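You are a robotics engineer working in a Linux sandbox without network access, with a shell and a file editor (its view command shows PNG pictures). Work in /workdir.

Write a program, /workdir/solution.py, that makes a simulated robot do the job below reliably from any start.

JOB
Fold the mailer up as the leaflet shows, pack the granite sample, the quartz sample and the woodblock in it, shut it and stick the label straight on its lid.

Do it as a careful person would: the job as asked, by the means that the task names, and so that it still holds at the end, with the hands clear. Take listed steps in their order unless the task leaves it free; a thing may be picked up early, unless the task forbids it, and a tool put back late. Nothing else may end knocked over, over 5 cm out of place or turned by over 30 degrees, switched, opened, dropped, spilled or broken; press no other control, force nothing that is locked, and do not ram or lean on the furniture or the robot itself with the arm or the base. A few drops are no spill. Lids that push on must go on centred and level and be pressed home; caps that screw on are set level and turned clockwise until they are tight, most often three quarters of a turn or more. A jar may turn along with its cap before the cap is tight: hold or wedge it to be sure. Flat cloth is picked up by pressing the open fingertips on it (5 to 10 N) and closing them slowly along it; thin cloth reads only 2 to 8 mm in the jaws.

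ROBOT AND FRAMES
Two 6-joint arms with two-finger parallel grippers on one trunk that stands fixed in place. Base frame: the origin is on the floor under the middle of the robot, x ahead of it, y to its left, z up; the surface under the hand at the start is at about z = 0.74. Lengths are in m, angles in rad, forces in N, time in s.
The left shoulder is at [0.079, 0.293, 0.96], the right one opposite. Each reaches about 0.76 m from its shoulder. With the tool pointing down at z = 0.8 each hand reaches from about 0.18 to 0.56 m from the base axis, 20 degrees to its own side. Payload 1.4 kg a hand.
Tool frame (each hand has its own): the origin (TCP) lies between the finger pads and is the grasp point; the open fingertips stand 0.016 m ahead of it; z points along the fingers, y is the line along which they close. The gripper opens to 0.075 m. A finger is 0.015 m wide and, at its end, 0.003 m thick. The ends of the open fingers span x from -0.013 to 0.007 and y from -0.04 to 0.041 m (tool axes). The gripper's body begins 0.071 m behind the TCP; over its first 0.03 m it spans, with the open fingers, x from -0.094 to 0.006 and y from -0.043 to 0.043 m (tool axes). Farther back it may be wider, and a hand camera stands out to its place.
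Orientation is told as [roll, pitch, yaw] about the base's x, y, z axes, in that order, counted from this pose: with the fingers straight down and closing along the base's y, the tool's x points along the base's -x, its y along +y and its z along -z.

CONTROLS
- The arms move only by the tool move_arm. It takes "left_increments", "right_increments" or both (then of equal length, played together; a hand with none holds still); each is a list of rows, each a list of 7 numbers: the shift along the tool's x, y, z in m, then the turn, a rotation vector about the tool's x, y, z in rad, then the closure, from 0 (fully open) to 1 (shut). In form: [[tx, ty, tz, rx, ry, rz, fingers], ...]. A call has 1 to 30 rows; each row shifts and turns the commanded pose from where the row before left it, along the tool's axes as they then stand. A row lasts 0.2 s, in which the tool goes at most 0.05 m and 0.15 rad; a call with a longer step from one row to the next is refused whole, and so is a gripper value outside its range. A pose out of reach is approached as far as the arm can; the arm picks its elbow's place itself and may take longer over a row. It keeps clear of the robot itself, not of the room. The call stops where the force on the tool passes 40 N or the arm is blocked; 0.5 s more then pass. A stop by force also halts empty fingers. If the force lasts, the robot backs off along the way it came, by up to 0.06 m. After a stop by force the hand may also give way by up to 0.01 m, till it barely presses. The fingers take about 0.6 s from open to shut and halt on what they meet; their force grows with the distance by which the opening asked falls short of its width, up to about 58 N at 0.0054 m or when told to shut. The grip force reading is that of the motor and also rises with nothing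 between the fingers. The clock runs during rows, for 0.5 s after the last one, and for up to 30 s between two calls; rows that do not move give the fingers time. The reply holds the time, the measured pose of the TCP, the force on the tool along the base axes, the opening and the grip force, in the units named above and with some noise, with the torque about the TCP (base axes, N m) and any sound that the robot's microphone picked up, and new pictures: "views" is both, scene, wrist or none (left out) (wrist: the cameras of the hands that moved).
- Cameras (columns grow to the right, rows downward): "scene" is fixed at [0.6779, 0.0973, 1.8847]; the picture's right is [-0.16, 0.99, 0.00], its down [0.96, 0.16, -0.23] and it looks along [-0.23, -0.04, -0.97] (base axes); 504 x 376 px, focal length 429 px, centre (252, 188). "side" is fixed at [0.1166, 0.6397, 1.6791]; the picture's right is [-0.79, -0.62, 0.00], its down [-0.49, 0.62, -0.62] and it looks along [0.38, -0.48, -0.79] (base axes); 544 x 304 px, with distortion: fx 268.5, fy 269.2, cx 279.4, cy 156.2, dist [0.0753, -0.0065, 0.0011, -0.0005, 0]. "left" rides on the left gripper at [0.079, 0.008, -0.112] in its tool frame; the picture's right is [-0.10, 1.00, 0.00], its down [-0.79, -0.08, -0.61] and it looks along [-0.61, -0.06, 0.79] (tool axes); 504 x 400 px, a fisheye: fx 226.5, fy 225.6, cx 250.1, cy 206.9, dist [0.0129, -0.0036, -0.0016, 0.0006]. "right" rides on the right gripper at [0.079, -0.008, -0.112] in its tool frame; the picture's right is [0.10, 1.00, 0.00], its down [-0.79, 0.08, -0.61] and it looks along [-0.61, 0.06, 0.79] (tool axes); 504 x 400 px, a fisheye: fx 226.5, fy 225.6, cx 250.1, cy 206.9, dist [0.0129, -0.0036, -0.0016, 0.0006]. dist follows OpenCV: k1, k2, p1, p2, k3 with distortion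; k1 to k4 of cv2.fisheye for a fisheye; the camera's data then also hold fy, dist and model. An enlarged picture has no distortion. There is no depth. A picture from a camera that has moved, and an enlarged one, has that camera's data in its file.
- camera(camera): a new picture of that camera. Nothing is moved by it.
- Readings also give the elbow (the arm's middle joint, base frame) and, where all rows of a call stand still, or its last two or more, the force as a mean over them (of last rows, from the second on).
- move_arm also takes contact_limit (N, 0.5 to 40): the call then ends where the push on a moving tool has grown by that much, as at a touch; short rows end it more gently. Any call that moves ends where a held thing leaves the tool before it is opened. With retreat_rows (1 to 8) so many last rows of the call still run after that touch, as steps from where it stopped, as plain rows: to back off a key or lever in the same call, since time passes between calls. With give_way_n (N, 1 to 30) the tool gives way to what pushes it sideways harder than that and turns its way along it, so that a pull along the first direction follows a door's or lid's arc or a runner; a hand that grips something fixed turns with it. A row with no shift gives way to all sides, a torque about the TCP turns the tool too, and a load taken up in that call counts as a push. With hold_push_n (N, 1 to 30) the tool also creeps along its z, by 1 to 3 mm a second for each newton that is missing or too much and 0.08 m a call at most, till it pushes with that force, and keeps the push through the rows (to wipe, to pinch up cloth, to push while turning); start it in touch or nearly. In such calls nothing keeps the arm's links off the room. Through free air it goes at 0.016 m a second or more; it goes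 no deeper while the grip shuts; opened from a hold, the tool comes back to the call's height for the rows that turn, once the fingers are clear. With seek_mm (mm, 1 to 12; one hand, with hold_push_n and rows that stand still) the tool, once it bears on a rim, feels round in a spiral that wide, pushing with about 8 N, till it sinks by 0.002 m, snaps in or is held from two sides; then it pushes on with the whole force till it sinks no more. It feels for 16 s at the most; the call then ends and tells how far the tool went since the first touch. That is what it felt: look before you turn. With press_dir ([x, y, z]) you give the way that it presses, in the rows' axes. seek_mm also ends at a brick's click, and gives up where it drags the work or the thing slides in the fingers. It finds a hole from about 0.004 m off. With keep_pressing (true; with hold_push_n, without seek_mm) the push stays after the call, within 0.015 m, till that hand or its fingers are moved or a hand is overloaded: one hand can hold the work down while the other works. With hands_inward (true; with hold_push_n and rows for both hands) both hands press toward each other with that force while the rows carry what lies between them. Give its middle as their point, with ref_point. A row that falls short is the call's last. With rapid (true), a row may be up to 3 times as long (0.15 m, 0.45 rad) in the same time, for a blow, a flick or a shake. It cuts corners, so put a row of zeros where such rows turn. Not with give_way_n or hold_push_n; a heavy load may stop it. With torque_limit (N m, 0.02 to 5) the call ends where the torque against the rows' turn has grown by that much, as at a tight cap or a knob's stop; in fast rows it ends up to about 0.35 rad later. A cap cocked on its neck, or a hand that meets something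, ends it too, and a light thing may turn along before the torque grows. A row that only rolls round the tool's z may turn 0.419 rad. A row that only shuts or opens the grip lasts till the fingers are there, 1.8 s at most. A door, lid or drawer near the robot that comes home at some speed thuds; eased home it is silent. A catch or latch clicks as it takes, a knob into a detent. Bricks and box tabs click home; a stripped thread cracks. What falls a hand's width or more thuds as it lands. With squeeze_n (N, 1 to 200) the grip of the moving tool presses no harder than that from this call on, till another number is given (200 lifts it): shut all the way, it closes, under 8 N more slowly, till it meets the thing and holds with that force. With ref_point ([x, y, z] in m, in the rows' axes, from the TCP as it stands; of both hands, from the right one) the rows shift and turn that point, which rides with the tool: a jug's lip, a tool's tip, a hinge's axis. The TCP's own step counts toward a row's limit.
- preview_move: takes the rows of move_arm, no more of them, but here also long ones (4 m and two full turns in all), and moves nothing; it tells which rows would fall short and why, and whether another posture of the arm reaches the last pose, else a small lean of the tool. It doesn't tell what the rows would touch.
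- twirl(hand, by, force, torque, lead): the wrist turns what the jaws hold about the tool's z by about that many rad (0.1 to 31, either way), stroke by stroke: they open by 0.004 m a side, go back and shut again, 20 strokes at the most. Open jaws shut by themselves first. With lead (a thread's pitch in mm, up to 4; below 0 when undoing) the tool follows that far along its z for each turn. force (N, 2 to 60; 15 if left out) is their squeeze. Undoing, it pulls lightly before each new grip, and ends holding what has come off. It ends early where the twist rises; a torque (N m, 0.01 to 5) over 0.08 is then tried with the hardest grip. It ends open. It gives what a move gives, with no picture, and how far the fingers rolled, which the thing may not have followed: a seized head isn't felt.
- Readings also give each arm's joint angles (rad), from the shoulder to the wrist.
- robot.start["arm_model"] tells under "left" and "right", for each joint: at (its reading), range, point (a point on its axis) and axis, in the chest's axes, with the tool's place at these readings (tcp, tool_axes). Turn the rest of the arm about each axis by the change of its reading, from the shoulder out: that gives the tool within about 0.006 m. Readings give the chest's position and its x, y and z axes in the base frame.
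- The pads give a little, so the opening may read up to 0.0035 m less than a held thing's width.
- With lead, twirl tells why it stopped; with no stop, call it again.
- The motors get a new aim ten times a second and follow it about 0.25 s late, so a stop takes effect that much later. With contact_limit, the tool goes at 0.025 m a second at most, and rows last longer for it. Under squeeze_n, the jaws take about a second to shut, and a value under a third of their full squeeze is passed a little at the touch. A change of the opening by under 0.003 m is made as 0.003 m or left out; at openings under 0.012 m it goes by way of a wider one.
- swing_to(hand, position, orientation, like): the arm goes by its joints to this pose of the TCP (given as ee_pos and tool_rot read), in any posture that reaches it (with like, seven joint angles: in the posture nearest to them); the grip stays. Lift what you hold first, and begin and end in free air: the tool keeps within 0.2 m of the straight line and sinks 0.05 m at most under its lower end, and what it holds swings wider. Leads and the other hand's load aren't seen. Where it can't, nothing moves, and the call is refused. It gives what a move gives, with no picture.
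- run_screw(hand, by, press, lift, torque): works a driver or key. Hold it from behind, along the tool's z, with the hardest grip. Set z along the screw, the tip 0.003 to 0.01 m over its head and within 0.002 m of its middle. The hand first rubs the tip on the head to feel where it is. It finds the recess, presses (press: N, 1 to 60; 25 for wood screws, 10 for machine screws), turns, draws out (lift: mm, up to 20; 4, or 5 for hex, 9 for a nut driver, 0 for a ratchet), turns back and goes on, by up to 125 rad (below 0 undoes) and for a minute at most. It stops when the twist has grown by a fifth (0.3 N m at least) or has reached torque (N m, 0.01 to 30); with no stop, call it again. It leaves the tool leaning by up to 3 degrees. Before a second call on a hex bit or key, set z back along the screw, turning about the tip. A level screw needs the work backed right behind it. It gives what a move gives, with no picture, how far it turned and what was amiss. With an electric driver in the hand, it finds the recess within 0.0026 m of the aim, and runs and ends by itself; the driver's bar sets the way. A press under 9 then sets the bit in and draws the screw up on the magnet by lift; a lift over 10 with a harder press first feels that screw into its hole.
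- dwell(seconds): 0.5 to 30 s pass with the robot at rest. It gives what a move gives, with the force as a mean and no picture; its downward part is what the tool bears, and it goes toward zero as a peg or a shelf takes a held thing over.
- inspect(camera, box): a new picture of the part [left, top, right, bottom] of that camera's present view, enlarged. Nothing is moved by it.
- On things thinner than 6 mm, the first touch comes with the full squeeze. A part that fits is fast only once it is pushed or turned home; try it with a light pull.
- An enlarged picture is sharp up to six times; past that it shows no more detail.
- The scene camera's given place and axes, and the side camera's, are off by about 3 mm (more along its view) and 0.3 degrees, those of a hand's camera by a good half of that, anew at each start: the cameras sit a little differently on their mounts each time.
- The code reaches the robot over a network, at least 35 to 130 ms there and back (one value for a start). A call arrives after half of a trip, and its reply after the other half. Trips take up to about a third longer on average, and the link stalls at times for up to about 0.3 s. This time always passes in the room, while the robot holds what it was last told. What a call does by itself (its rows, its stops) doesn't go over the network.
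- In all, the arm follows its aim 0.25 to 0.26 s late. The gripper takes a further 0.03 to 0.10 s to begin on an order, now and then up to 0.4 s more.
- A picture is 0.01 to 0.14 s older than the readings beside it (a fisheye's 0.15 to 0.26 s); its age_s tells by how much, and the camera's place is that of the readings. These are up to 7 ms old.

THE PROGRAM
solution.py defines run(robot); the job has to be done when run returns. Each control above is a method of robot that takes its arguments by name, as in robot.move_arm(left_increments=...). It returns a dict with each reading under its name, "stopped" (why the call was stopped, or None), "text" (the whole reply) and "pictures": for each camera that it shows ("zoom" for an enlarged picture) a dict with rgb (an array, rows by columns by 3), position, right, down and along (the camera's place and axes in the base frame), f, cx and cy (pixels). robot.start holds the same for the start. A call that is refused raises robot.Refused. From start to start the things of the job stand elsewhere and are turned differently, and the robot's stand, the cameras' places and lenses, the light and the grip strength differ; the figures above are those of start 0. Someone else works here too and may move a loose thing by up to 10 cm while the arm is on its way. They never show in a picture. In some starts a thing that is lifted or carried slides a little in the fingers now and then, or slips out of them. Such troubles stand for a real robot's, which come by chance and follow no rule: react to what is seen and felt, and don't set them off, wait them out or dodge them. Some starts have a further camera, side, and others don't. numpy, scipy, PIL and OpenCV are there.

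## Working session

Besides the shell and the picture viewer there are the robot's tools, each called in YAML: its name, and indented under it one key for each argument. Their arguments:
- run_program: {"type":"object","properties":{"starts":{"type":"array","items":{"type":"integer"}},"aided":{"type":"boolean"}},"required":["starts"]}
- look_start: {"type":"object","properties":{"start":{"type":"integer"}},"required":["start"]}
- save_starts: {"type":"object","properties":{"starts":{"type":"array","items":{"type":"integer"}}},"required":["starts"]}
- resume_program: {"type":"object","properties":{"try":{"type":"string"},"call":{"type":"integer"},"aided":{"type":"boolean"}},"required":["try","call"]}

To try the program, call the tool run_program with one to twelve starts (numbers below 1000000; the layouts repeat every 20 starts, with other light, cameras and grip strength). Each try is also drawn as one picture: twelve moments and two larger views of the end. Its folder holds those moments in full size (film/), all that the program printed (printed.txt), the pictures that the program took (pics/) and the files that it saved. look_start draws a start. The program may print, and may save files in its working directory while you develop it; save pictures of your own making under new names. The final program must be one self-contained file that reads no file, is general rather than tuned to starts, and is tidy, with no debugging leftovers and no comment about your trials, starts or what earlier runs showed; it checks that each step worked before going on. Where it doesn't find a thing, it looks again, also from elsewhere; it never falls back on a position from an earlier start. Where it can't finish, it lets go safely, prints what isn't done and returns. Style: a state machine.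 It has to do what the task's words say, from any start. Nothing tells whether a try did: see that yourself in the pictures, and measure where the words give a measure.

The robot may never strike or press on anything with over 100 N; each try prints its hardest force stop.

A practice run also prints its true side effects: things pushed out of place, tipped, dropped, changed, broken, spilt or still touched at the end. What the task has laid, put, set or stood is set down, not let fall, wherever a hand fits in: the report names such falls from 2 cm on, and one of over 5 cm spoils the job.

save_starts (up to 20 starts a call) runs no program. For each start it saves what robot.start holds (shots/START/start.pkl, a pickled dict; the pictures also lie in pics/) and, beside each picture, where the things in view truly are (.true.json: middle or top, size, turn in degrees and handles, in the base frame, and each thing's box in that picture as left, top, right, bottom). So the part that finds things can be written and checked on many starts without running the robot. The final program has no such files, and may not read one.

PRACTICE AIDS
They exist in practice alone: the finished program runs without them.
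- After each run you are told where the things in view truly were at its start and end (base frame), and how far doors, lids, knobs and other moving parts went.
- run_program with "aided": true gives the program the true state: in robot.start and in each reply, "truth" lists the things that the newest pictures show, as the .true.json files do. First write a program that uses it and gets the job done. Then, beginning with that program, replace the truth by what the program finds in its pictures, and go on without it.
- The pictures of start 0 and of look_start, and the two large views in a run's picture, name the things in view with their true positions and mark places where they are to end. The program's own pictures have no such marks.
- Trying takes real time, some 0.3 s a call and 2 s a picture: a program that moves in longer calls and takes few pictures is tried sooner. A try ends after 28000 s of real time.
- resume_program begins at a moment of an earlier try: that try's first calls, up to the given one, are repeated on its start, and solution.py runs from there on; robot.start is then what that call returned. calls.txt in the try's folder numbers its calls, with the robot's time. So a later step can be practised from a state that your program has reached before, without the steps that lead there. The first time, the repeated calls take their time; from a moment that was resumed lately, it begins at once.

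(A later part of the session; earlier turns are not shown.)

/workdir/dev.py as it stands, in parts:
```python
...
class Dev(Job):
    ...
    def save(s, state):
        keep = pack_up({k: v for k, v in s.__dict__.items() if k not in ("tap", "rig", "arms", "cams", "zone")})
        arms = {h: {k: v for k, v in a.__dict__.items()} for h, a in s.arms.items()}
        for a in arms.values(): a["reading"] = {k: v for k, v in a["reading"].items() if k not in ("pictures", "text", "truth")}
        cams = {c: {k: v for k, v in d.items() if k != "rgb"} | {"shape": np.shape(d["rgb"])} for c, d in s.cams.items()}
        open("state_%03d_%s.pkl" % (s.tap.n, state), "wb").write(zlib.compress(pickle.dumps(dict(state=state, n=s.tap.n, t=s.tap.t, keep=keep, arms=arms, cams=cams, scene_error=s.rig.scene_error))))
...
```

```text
truly, at the start (base frame, m): mailer middle [0.497, 0.134, 0.741], turned 164.0 degrees; granite sample middle [0.667, 0.324, 0.749], turned 136.0 degrees; mailer inside top [0.496, 0.13, 0.743], turned 164.0 degrees; quartz sample middle [0.406, 0.306, 0.749], turned -77.0 degrees; woodblock middle [0.508, -0.275, 0.749], turned -91.0 degrees; label middle [0.705, -0.187, 0.815], turned -81.0 degrees; mailer tuck flap middle [0.424, -0.12, 0.741], turned to -0.0 degrees (shut 90.0, open 0.0); mailer right lid wing middle [0.336, -0.007, 0.741], turned to 0.0 degrees (shut 90.0, open 0.0); mailer lid middle [0.447, -0.038, 0.741], turned to -0.0 degrees (shut 90.0, open 0.0); mailer right back ear middle [0.351, 0.083, 0.741], turned to 0.0 degrees (shut 90.0, open 0.0); mailer back wall middle [0.472, 0.047, 0.741], turned to -0.0 degrees (shut 90.0, open 0.0); mailer left lid wing middle [0.558, -0.071, 0.741], turned to 0.0 degrees (shut 90.0, open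 0.0); mailer right outer wall middle [0.367, 0.171, 0.741], turned to -0.0 degrees (shut 90.0, open 0.0); mailer right wall top middle [0.333, 0.181, 0.741], turned to -0.0 degrees (shut 90.0, open 0.0); mailer left back ear middle [0.594, 0.014, 0.741], turned to 0.0 degrees (shut 90.0, open 0.0); mailer right inner wall middle [0.3, 0.19, 0.741], turned to -0.0 degrees (shut 90.0, open 0.0)
truly, at the end (base frame, m): mailer middle [0.378, 0.051, 0.741], turned -93.0 degrees; granite sample middle [0.382, 0.05, 0.752], turned 86.0 degrees; mailer inside top [0.382, 0.051, 0.743], turned -93.0 degrees; quartz sample middle [0.386, 0.103, 0.752], turned -90.0 degrees; woodblock middle [0.382, -0.002, 0.752], turned -96.0 degrees; label middle [0.378, 0.024, 0.804], turned -92.0 degrees; mailer left front ear middle [0.35, 0.153, 0.772], turned to 89.5 degrees (shut 90.0, open 0.0); mailer left wall top middle [0.383, 0.151, 0.805], turned to 83.9 degrees (shut 90.0, open 0.0); mailer left outer wall middle [0.384, 0.154, 0.773], turned to 89.6 degrees (shut 90.0, open 0.0); mailer left inner wall middle [0.383, 0.147, 0.774], turned to 95.4 degrees (shut 90.0, open 0.0); mailer left lid wing middle [0.384, 0.141, 0.779], turned to 93.2 degrees (shut 90.0, open 0.0); mailer left back ear middle [0.416, 0.149, 0.771], turned to 89.5 degrees (shut 90.0, open 0.0)
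truly, parts that move: mailer tuck flap turns from 90 (shut) to 0 (open) degrees: -0 at the start, -0.7 to 131.7 on the way, 88.5 at the end; mailer right lid wing turns from 90 (shut) to 0 (open) degrees: 0 at the start, 0 to 159.5 on the way, 94.7 at the end; mailer lid turns from 90 (shut) to 0 (open) degrees: -0 at the start, -11.2 to 91.4 on the way, 91.1 at the end; mailer right back ear turns from 90 (shut) to 0 (open) degrees: 0 at the start, 0 to 161.3 on the way, 89.5 at the end; mailer back wall turns from 90 (shut) to 0 (open) degrees: -0 at the start, -0.1 to 91.2 on the way, 91.2 at the end; mailer left lid wing turns from 90 (shut) to 0 (open) degrees: 0 at the start, 0 to 157.2 on the way, 93.2 at the end; mailer right outer wall turns from 90 (shut) to 0 (open) degrees: -0 at the start, -0.1 to 90 on the way, 89.6 at the end; mailer right wall top turns from 90 (shut) to 0 (open) degrees: -0 at the start, -0 to 95.9 on the way, 80.3 at the end
pack: a move was stopped on its way

start 197: the program ran to its end; ended at 1012 s after 455 calls; force stops 0; side effects: none; picture: runs/067_start197/film.png
truly, at the start (base frame, m): mailer middle [0.449, 0.017, 0.741], turned -102.0 degrees; granite sample middle [0.299, 0.302, 0.749], turned 5.0 degrees; mailer inside top [0.453, 0.016, 0.743], turned -102.0 degrees; quartz sample middle [0.438, 0.355, 0.749], turned 76.0 degrees; woodblock middle [0.316, -0.298, 0.749], turned 171.0 degrees; label middle [0.523, -0.238, 0.815], turned -121.0 degrees; mailer right front ear middle [0.335, -0.087, 0.741], turned to -0.0 degrees (shut 90.0, open 0.0); mailer right wall top middle [0.413, -0.149, 0.741], turned to 0.0 degrees (shut 90.0, open 0.0); mailer right outer wall middle [0.42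, -0.115, 0.741], turned to -0.0 degrees (shut 90.0, open 0.0); mailer right inner wall middle [0.406, -0.182, 0.741], turned to 0.0 degrees (shut 90.0, open 0.0); mailer front wall middle [0.361, 0.036, 0.741], turned to 0.0 degrees (shut 90.0, open 0.0); mailer left front ear middle [0.388, 0.159, 0.741], turned to -0.0 degrees (shut 90.0, open 0.0); mailer right back ear middle [0.509, -0.125, 0.741], turned to 0.0 degrees (shut 90.0, open 0.0); mailer left outer wall middle [0.477, 0.149, 0.741], turned to -0.0 degrees (shut 90.0, open 0.0); mailer back wall middle [0.538, -0.002, 0.741], turned to -0.0 degrees (shut 90.0, open 0.0); mailer left wall top middle [0.485, 0.183, 0.741], turned to 0.0 degrees (shut 90.0, open 0.0)
truly, at the end (base frame, m): mailer middle [0.386, 0.093, 0.741], turned -92.0 degrees; granite sample middle [0.387, 0.093, 0.752], turned -92.0 degrees; mailer inside top [0.39, 0.093, 0.743], turned -92.0 degrees; quartz sample middle [0.393, 0.145, 0.752], turned 92.0 degrees; woodblock middle [0.389, 0.039, 0.752], turned 84.0 degrees; label middle [0.384, 0.067, 0.804], turned -92.0 degrees; mailer left front ear middle [0.356, 0.194, 0.772], turned to 89.5 degrees (shut 90.0, open 0.0); mailer left wall top middle [0.389, 0.193, 0.805], turned to 82.7 degrees (shut 90.0, open 0.0); mailer left outer wall middle [0.389, 0.196, 0.773], turned to 89.6 degrees (shut 90.0, open 0.0); mailer left inner wall middle [0.389, 0.189, 0.774], turned to 96.6 degrees (shut 90.0, open 0.0); mailer left lid wing middle [0.389, 0.183, 0.779], turned to 94.7 degrees (shut 90.0, open 0.0); mailer left back ear middle [0.421, 0.192, 0.771], turned to 89.5 degrees (shut 90.0, open 0.0); mailer front wall middle [0.326, 0.095, 0.773], turned to 89.3 degrees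 (shut 90.0, open 0.0); mailer tuck flap middle [0.329, 0.095, 0.772], turned to 88.4 degrees (shut 90.0, open 0.0); mailer lid middle [0.386, 0.093, 0.802], turned to 91.2 degrees (shut 90.0, open 0.0); label feeder middle [0.56, -0.26, 0.777], turned -121.0 degrees
truly, parts that move: mailer right front ear turns from 90 (shut) to 0 (open) degrees: -0 at the start, -18.4 to 155.2 on the way, 89.5 at the end; mailer right wall top turns from 90 (shut) to 0 (open) degrees: 0 at the start, 0 to 99.4 on the way, 85.4 at the end; mailer right outer wall turns from 90 (shut) to 0 (open) degrees: -0 at the start, -3 to 90.1 on the way, 89.6 at the end; mailer right inner wall turns from 90 (shut) to 0 (open) degrees: 0 at the start, -0.5 to 101.6 on the way, 94.1 at the end; mailer front wall turns from 90 (shut) to 0 (open) degrees: 0 at the start, 0 to 142.9 on the way, 89.3 at the end; mailer left front ear turns from 90 (shut) to 0 (open) degrees: -0 at the start, -18.1 to 159 on the way, 89.5 at the end; mailer right back ear turns from 90 (shut) to 0 (open) degrees: 0 at the start, 0 to 161.5 on the way, 89.5 at the end; mailer left outer wall turns from 90 (shut) to 0 (open) degrees: -0 at the start, -0 to 90.4 on the way, 89.6 at the end

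start 198: the program ran to its end; ended at 939 s after 412 calls; force stops 0; side effects: none; picture: runs/067_start198/film.png
truly, at the start (base frame, m): mailer middle [0.455, 0.194, 0.741], turned -84.0 degrees; granite sample middle [0.389, 0.473, 0.749], turned 37.0 degrees; mailer inside top [0.459, 0.194, 0.743], turned -84.0 degrees; quartz sample middle [0.538, 0.426, 0.749], turned 91.0 degrees; woodblock middle [0.364, -0.202, 0.749], turned 129.0 degrees; label middle [0.689, -0.212, 0.815], turned -67.0 degrees; mailer right front ear middle [0.378, 0.06, 0.741], turned to -0.0 degrees (shut 90.0, open 0.0); mailer right inner wall middle [0.474, -0.009, 0.741], turned to 0.0 degrees (shut 90.0, open 0.0); mailer right wall top middle [0.471, 0.025, 0.741], turned to 0.0 degrees (shut 90.0, open 0.0); mailer right outer wall middle [0.468, 0.06, 0.741], turned to -0.0 degrees (shut 90.0, open 0.0); mailer front wall middle [0.365, 0.185, 0.741], turned to 0.0 degrees (shut 90.0, open 0.0); mailer left inner wall middle [0.435, 0.397, 0.741], turned to 0.0 degrees (shut 90.0, open 0.0); mailer right back ear middle [0.556, 0.077, 0.741], turned to 0.0 degrees (shut 90.0, open 0.0); mailer left wall top middle [0.439, 0.363, 0.741], turned to 0.0 degrees (shut 90.0, open 0.0); mailer left front ear middle [0.354, 0.311, 0.741], turned to -0.0 degrees (shut 90.0, open 0.0); mailer left outer wall middle [0.442, 0.328, 0.741], turned to -0.0 degrees (shut 90.0, open 0.0)
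truly, at the end (base frame, m): mailer middle [0.384, 0.044, 0.741], turned -92.0 degrees; granite sample middle [0.393, 0.096, 0.752], turned 92.0 degrees; mailer inside top [0.388, 0.044, 0.743], turned -92.0 degrees; quartz sample middle [0.388, 0.043, 0.752], turned 88.0 degrees; woodblock middle [0.389, -0.011, 0.752], turned 88.0 degrees; label middle [0.387, 0.014, 0.804], turned -92.0 degrees; mailer left front ear middle [0.355, 0.145, 0.772], turned to 89.5 degrees (shut 90.0, open 0.0); mailer left wall top middle [0.388, 0.144, 0.805], turned to 81.1 degrees (shut 90.0, open 0.0); mailer left outer wall middle [0.388, 0.148, 0.773], turned to 89.6 degrees (shut 90.0, open 0.0); mailer left inner wall middle [0.388, 0.14, 0.775], turned to 98.2 degrees (shut 90.0, open 0.0); mailer left lid wing middle [0.388, 0.134, 0.779], turned to 95.7 degrees (shut 90.0, open 0.0); mailer left back ear middle [0.42, 0.143, 0.771], turned to 89.5 degrees (shut 90.0, open 0.0)
truly, parts that move: mailer right front ear turns from 90 (shut) to 0 (open) degrees: -0 at the start, -18.6 to 154.6 on the way, 89.5 at the end; mailer right inner wall turns from 90 (shut) to 0 (open) degrees: 0 at the start, -1.6 to 110 on the way, 98.3 at the end; mailer right wall top turns from 90 (shut) to 0 (open) degrees: 0 at the start, 0 to 100.2 on the way, 81.1 at the end; mailer right outer wall turns from 90 (shut) to 0 (open) degrees: -0 at the start, -0.1 to 90.4 on the way, 89.6 at the end; mailer front wall turns from 90 (shut) to 0 (open) degrees: 0 at the start, 0 to 143 on the way, 89.3 at the end; mailer left inner wall turns from 90 (shut) to 0 (open) degrees: 0 at the start, -0.5 to 110.6 on the way, 98.2 at the end; mailer right back ear turns from 90 (shut) to 0 (open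) degrees: 0 at the start, 0 to 160.7 on the way, 89.5 at the end; mailer left wall top turns from 90 (shut) to 0 (open) degrees: 0 at the start, 0 to 99.5 on the way, 81.1 at the end
clear: the sample no longer lies where it was
```

```bash
cd /workdir; ls runs/067_start180 runs/067_start180/film; for d in runs/067_start*; do echo "--- $d"; grep -E "TROUBLE|label sighted|^shut [0-9]|Traceback" $d/log.txt | cut -c1-110; done
python3 - <<'EOF'
from PIL import Image
import glob
ims=[]
for d in sorted(glob.glob('/workdir/runs/067_start*')):
    f=sorted(glob.glob(d+'/pics/*zoom*.png'))[-1]
    ims.append(Image.open(f).convert('RGB').resize((400,300)))
W=Image.new('RGB',(1600,900))
for i,im in enumerate(ims): W.paste(im,(400*(i%4),300*(i//4)))
W.save('/workdir/view/a.png')
EOF
```

```text
runs/067_start180:
calls.txt
film
film.png
log.txt
pics
printed.txt
solution.py
state_006_calibrate.pkl
state_038_plan.pkl
state_043_clear.pkl
state_052_clear.pkl
state_052_to_middle.pkl
state_068_start_front.pkl
state_082_front_wall.pkl
state_096_ears.pkl
state_114_ears.pkl
state_132_sides.pkl
state_132_straighten.pkl
state_146_sides.pkl
state_159_nudge_front.pkl
state_159_to_last_place.pkl
state_166_back_wall.pkl
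state_181_first_side.pkl
state_198_second_side.pkl
state_222_pack.pkl
state_236_pack.pkl
state_249_pack.pkl
state_262_pack.pkl
state_265_wings.pkl
state_277_wings.pkl
state_288_tuck.pkl
state_292_shut.pkl
state_316_take_label.pkl
state_333_lay_label.pkl
state_346_rub.pkl
state_362_check.pkl
state_367_None.pkl
trace.pkl

runs/067_start180/film:
00_0s.png
01_22s.png
02_69s.png
03_105s.png
04_152s.png
05_235s.png
06_377s.png
07_507s.png
08_568s.png
09_668s.png
10_773s.png
11_862s.png
--- runs/067_start180
shut 119 65 #316 t759 r [132 -49 130] d[ 3 -4 -2] F[0 0 0] w50.0/0
label sighted [ 19.7  20.4 -11. ] 0.47 #337 t799 r [ 17  -7 123] d[ 3 -1 -1] F[0 0 0] w0.4/20
label sighted [23.8  3.4  0.4] 0.99 #365 t862 r [ 512 -176  190] d[2 2 0] F[1 0 1] w7.9/0 |  | 
--- runs/067_start182
TROUBLE the sample no longer lies where it was
shut 108 60 #326 t784 r [127 -46 130] d[ 3 -2 -2] F[0 0 0] w50.4/0
label sighted [19.3 11.9 -5.5] 0.65 #346 t828 r [ 17 -13 119] d[ 1 -1 -2] F[ 0  0 -1] w0.3/11
label sighted [27.4  5.8  0.1] 0.99 #374 t889 r [ 518 -155  190] d[-2  0  0] F[0 1 0] w7.5/0 |  | 
--- runs/067_start183
shut 105 65 #307 t759 r [128 -30 130] d[ 1 -3 -2] F[1 0 0] w49.7/0
label sighted [20.7  8.3 -7. ] 0.80 #327 t802 r [ 18  -9 123] d[ 1  0 -1] F[ 0  0 -1] w0.3/56
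label sighted [29.5  2.4  0.9] 0.95 #355 t865 r [ 519 -136  190] d[2 1 2] F[ 1 -1  0] w8.1/0 |  | 
--- runs/067_start185
TROUBLE a move was stopped on its way
TROUBLE the sample no longer lies where it was
TROUBLE a move was stopped on its way
shut 121 65 #384 t878 r [131 -48 130] d[ 5 -2 -3] F[ 0 -1  0] w49.5/0
label sighted [15.4 15.4 17.6] 0.40 #404 t919 r [ 17  -9 124] d[ 1 -2 -2] F[0 0 0] w0.4/51
label sighted [22.5  1.4 -0.1] 0.98 #432 t982 r [ 519 -176  190] d[ 0 -1  0] F[-1 -1  0] w8.2/0 |  | 
--- runs/067_start187
shut 121 65 #361 t833 r [131 -54 130] d[ 4 -3 -3] F[ 0 -1  0] w49.7/0
label sighted [21.4 19.1 -3.9] 0.50 #380 t872 r [ 17  -9 124] d[ 1 -2 -3] F[ 0  0 -1] w0.2/58
label sighted [26.  -1.2 -0.4] 0.99 #408 t935 r [ 521 -177  190] d[ 0 -2  0] F[0 0 0] w7.9/0 |  | 
--- runs/067_start189
TROUBLE the sample no longer lies where it was
TROUBLE a move was stopped on its way
shut 122 65 #367 t839 r [133 -42 130] d[ 1 -3 -2] F[ 0 -1  0] w49.5/0
label sighted [20.4 15.1 -9.5] 0.53 #386 t877 r [ 17 -12 119] d[ 2 -2 -3] F[0 0 0] w0.3/55
label sighted [27.2  3.5  1.2] 0.99 #414 t938 r [ 514 -199  190] d[ 2 -2  3] F[ 0  0 -1] w8.1/0 |  | 
--- runs/067_start191
shut 95 65 #374 t851 r [127 -47 129] d[ 4 -3 -2] F[1 0 0] w50.4/0
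label sighted [ 26.   19.7 -12. ] 0.52 #395 t896 r [ 17  -7 124] d[ 1 -1 -2] F[ 0  0 -1] w0.3/50
label sighted [33.3 -5.5 -0.5] 0.98 #423 t959 r [ 521 -164  190] d[ 1  0 -3] F[ 0  0 -1] w7.8/0 |  | 
--- runs/067_start192
shut 128 65 #327 t803 r [132 -46 130] d[ 3 -4 -2] F[ 1 -1  0] w49.8/0
label sighted [21.3  9.7  4.4] 0.72 #347 t845 r [ 19  -6 124] d[ 1 -2 -2] F[ 0  0 -1] w0.2/50
label sighted [22.1 -1.6 -0.3] 0.98 #375 t908 r [ 522 -200  190] d[-1 -2 -3] F[1 0 0] w8.0/0 |  | 
--- runs/067_start194
shut 114 30 #388 t877 r [131 -72 130] d[ 5 -3 -4] F[0 0 0] w50.4/0
label sighted [15.1 18.8 16. ] 0.46 #409 t920 r [ 17  -7 123] d[ 1  0 -3] F[0 0 0] w0.1/58
label sighted [22.  -2.  -0.8] 0.99 #437 t980 r [ 499 -221  190] d[ 0 -1  0] F[1 2 1] w8.0/0 |  | 
--- runs/067_start195
TROUBLE a move was stopped on its way
shut 134 65 #390 t857 r [128 -41 130] d[ 3 -3 -1] F[1 0 0] w49.9/0
label sighted [23.6 12.4 23.2] 0.52 #411 t898 r [ 18  -5 128] d[ 2 -1 -4] F[0 0 0] w0.3/33
label sighted [23.7  1.1  0.3] 0.99 #439 t959 r [ 516 -141  190] d[5 0 0] F[1 0 1] w8.0/0 |  | 
--- runs/067_start197
shut 105 60 #405 t911 r [129 -47 130] d[ 3  0 -2] F[ 1 -1  0] w50.0/0
label sighted [25.5  5.7 -3.5] 0.82 #425 t950 r [ 18  -6 124] d[ 2 -1 -1] F[-1  0  0] w0.2/59
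label sighted [26.1 -1.8  0.1] 0.98 #453 t1012 r [ 558 -161  189] d[2 0 1] F[1 0 0] w8.4/0 |  | 
--- runs/067_start198
TROUBLE the sample no longer lies where it was
shut 108 65 #362 t837 r [130 -34 130] d[ 2 -1 -1] F[ 1 -1  0] w49.5/0
label sighted [23.3 13.2 -8.5] 0.60 #382 t878 r [ 16  -9 124] d[ 1 -1 -2] F[1 0 0] w0.3/34
label sighted [33.   5.3  0.1] 0.96 #410 t939 r [ 513 -153  190] d[0 1 1] F[ 0  0 -1] w7.9/0 |  | 
```

View /workdir/view/a.png

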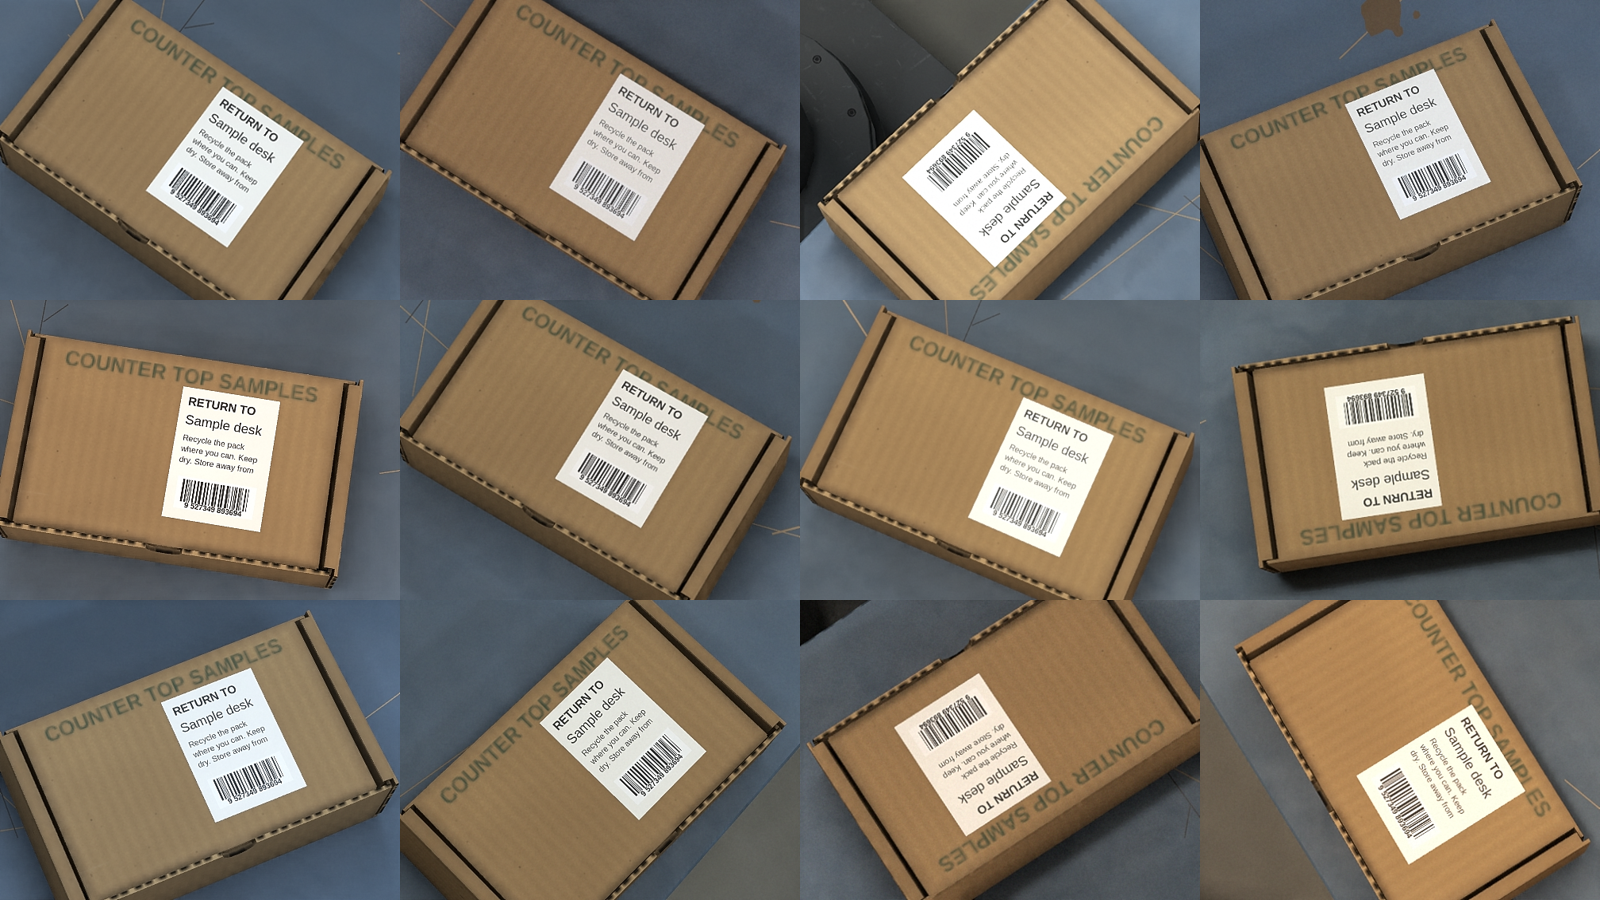

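View /workdir/runs/067_start191/film.png

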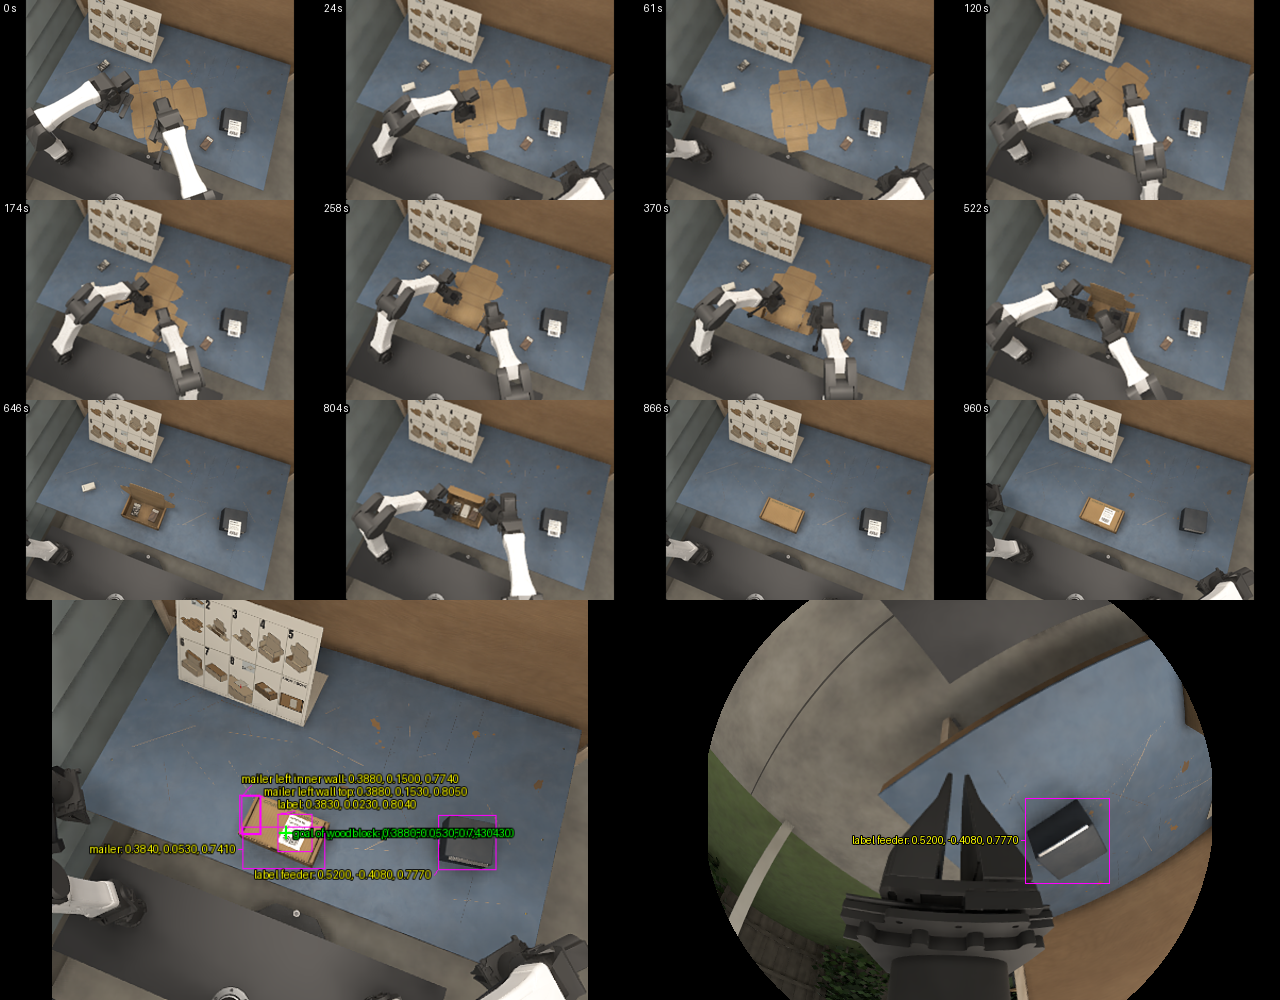

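```bash
cd /workdir; for s in 185 189 195 191; do echo "--- $s"; grep -n -B4 -A3 -E "TROUBLE a move|passed 40|40 N" runs/067_start$s/log.txt | cut -c1-190 | head -40; done; grep -h TEXT runs/067_start*/log.txt | sed -E 's/#[0-9]+//; s/[0-9.]+/N/g' | cut -c1-120 | sort | uniq -c | sort -rn | head -20
```

```text
--- 185
133-  stock #244 [('0.332,-0.223', ''), ('0.564,0.383', ''), ('0.373,0.405', '')] None 
134-gripped #247 t559 r [280 -66  12] d[ 1 -4 -2] F[0 0 0] w39.0/47
135-   TEXT #249 heard: thud
136-   TEXT #249 stopped in row 6 (right hand): the held thing left the tool; the commanded pose is now the measured one
137:TROUBLE a move was stopped on its way
138-failed #251 t564 r [217 -18 104] d[0 0 0] F[0 0 0] w30.0/0 |  | 
139-  look #259 None n=281  
140-== pack #259 t572
--
157-== pack #298 t650
158-  stock #302 [('0.373,0.405', '')] None 
159-gripped #305 t666 l [350 -39  10] d[ 1 -3 -3] F[0 0 0] w39.4/50
160-   TEXT #306 stopped in row 5 (left hand): the held thing left the tool; the commanded pose is now the measured one
161:TROUBLE a move was stopped on its way
162-failed #308 t669 l [352 -38  96] d[0 0 0] F[0 0 0] w29.6/0 |  | 
163-  look #316 None n=291  
164-== pack #316 t678
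--- 189
154-  stock #290 [('0.428,-0.279', '')] None 
155-gripped #293 t639 r [340   8  10] d[ 2 -2 -3] F[0 0 0] w39.0/50
156-   TEXT #295 heard: thud
157-   TEXT #295 stopped in row 6 (right hand): the held thing left the tool; the commanded pose is now the measured one
158:TROUBLE a move was stopped on its way
159-failed #297 t644 r [249  -9 104] d[0 0 0] F[0 0 0] w30.0/0 |  | 
160-  look #305 None n=310  
161-== pack #305 t652
--- 195
18-slid r [132 126   3] d[  5 -18   3] F[ -1   7 -11] w0.0/42 l [  13 -110    3] d[10 19  1] F[  3  -2 -13] w0.0/42
19-  look #70 right n=410  
20-  stroke (0.488 0.135 -167) -> (0.471 0.118 -143) miss [ 2.6 -2.9] 1.2
21-  look #72 right n=427  
22:   TEXT #74 stopped in row 16 (left hand): the force on the tool passed its limit at 40 N (the readings are from after the stop); the commanded pose is now the measured one
23-slid
24-  look #79 right n=423  
25-  stroke (0.473 0.115 -142) -> (0.428 0.086 -116) miss [23.  11.4] -12.7
--
156-== pack #294 t618
157-  stock #298 [('0.611,0.337', '')] None 
158-gripped #301 t635 l [291 192  10] d[-1 -4 -6] F[0 1 0] w39.4/55
159-   TEXT #303 stopped in row 6 (left hand): the held thing left the tool; the commanded pose is now the measured one
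160:TROUBLE a move was stopped on its way
161-failed #305 t640 l [250  84 102] d[0 0 0] F[0 0 0] w29.8/0 |  | 
162-  look #313 None n=251  
163-== pack #313 t649
--- 191
14-slid r [76 79  4] d[  9 -16  -1] F[ -4   2 -11] w0.0/38 l [  66 -200    4] d[-15  40  -2] F[  6  -4 -10] w0.0/38
15-  look #62 right n=426  
16-  stroke (0.446 0.027 -129) -> (0.395 0.050 -90) miss [76.8  8.8] -23.8
17-  look #64 right n=452  
18:   TEXT #66 stopped in row 17 (left hand): the force on the tool passed its limit at 40 N (the readings are from after the stop); the commanded pose is now the measured one
19-slid
20-  look #71 right n=432  
21-  stroke (0.472 0.059 -114) -> (0.395 0.050 -90) miss [48.4  2.7] -16.2
     27    TEXT  stopped in row N (right hand): the held thing left the tool; the commanded pose is now the measured one
     24    TEXT  heard: click, click
     12    TEXT  stopped in row N (left hand): the held thing left the tool; the commanded pose is now the measured one
      8    TEXT  the left forearm leant on something, up to N N
      3    TEXT  stopped in row N (right hand): the arm was blocked (hand on something outside); the commanded pose is now the m
      2    TEXT  stopped in row N (left hand): the force on the tool passed its limit at N N (the readings are from after the st
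      2    TEXT  heard: thud
```

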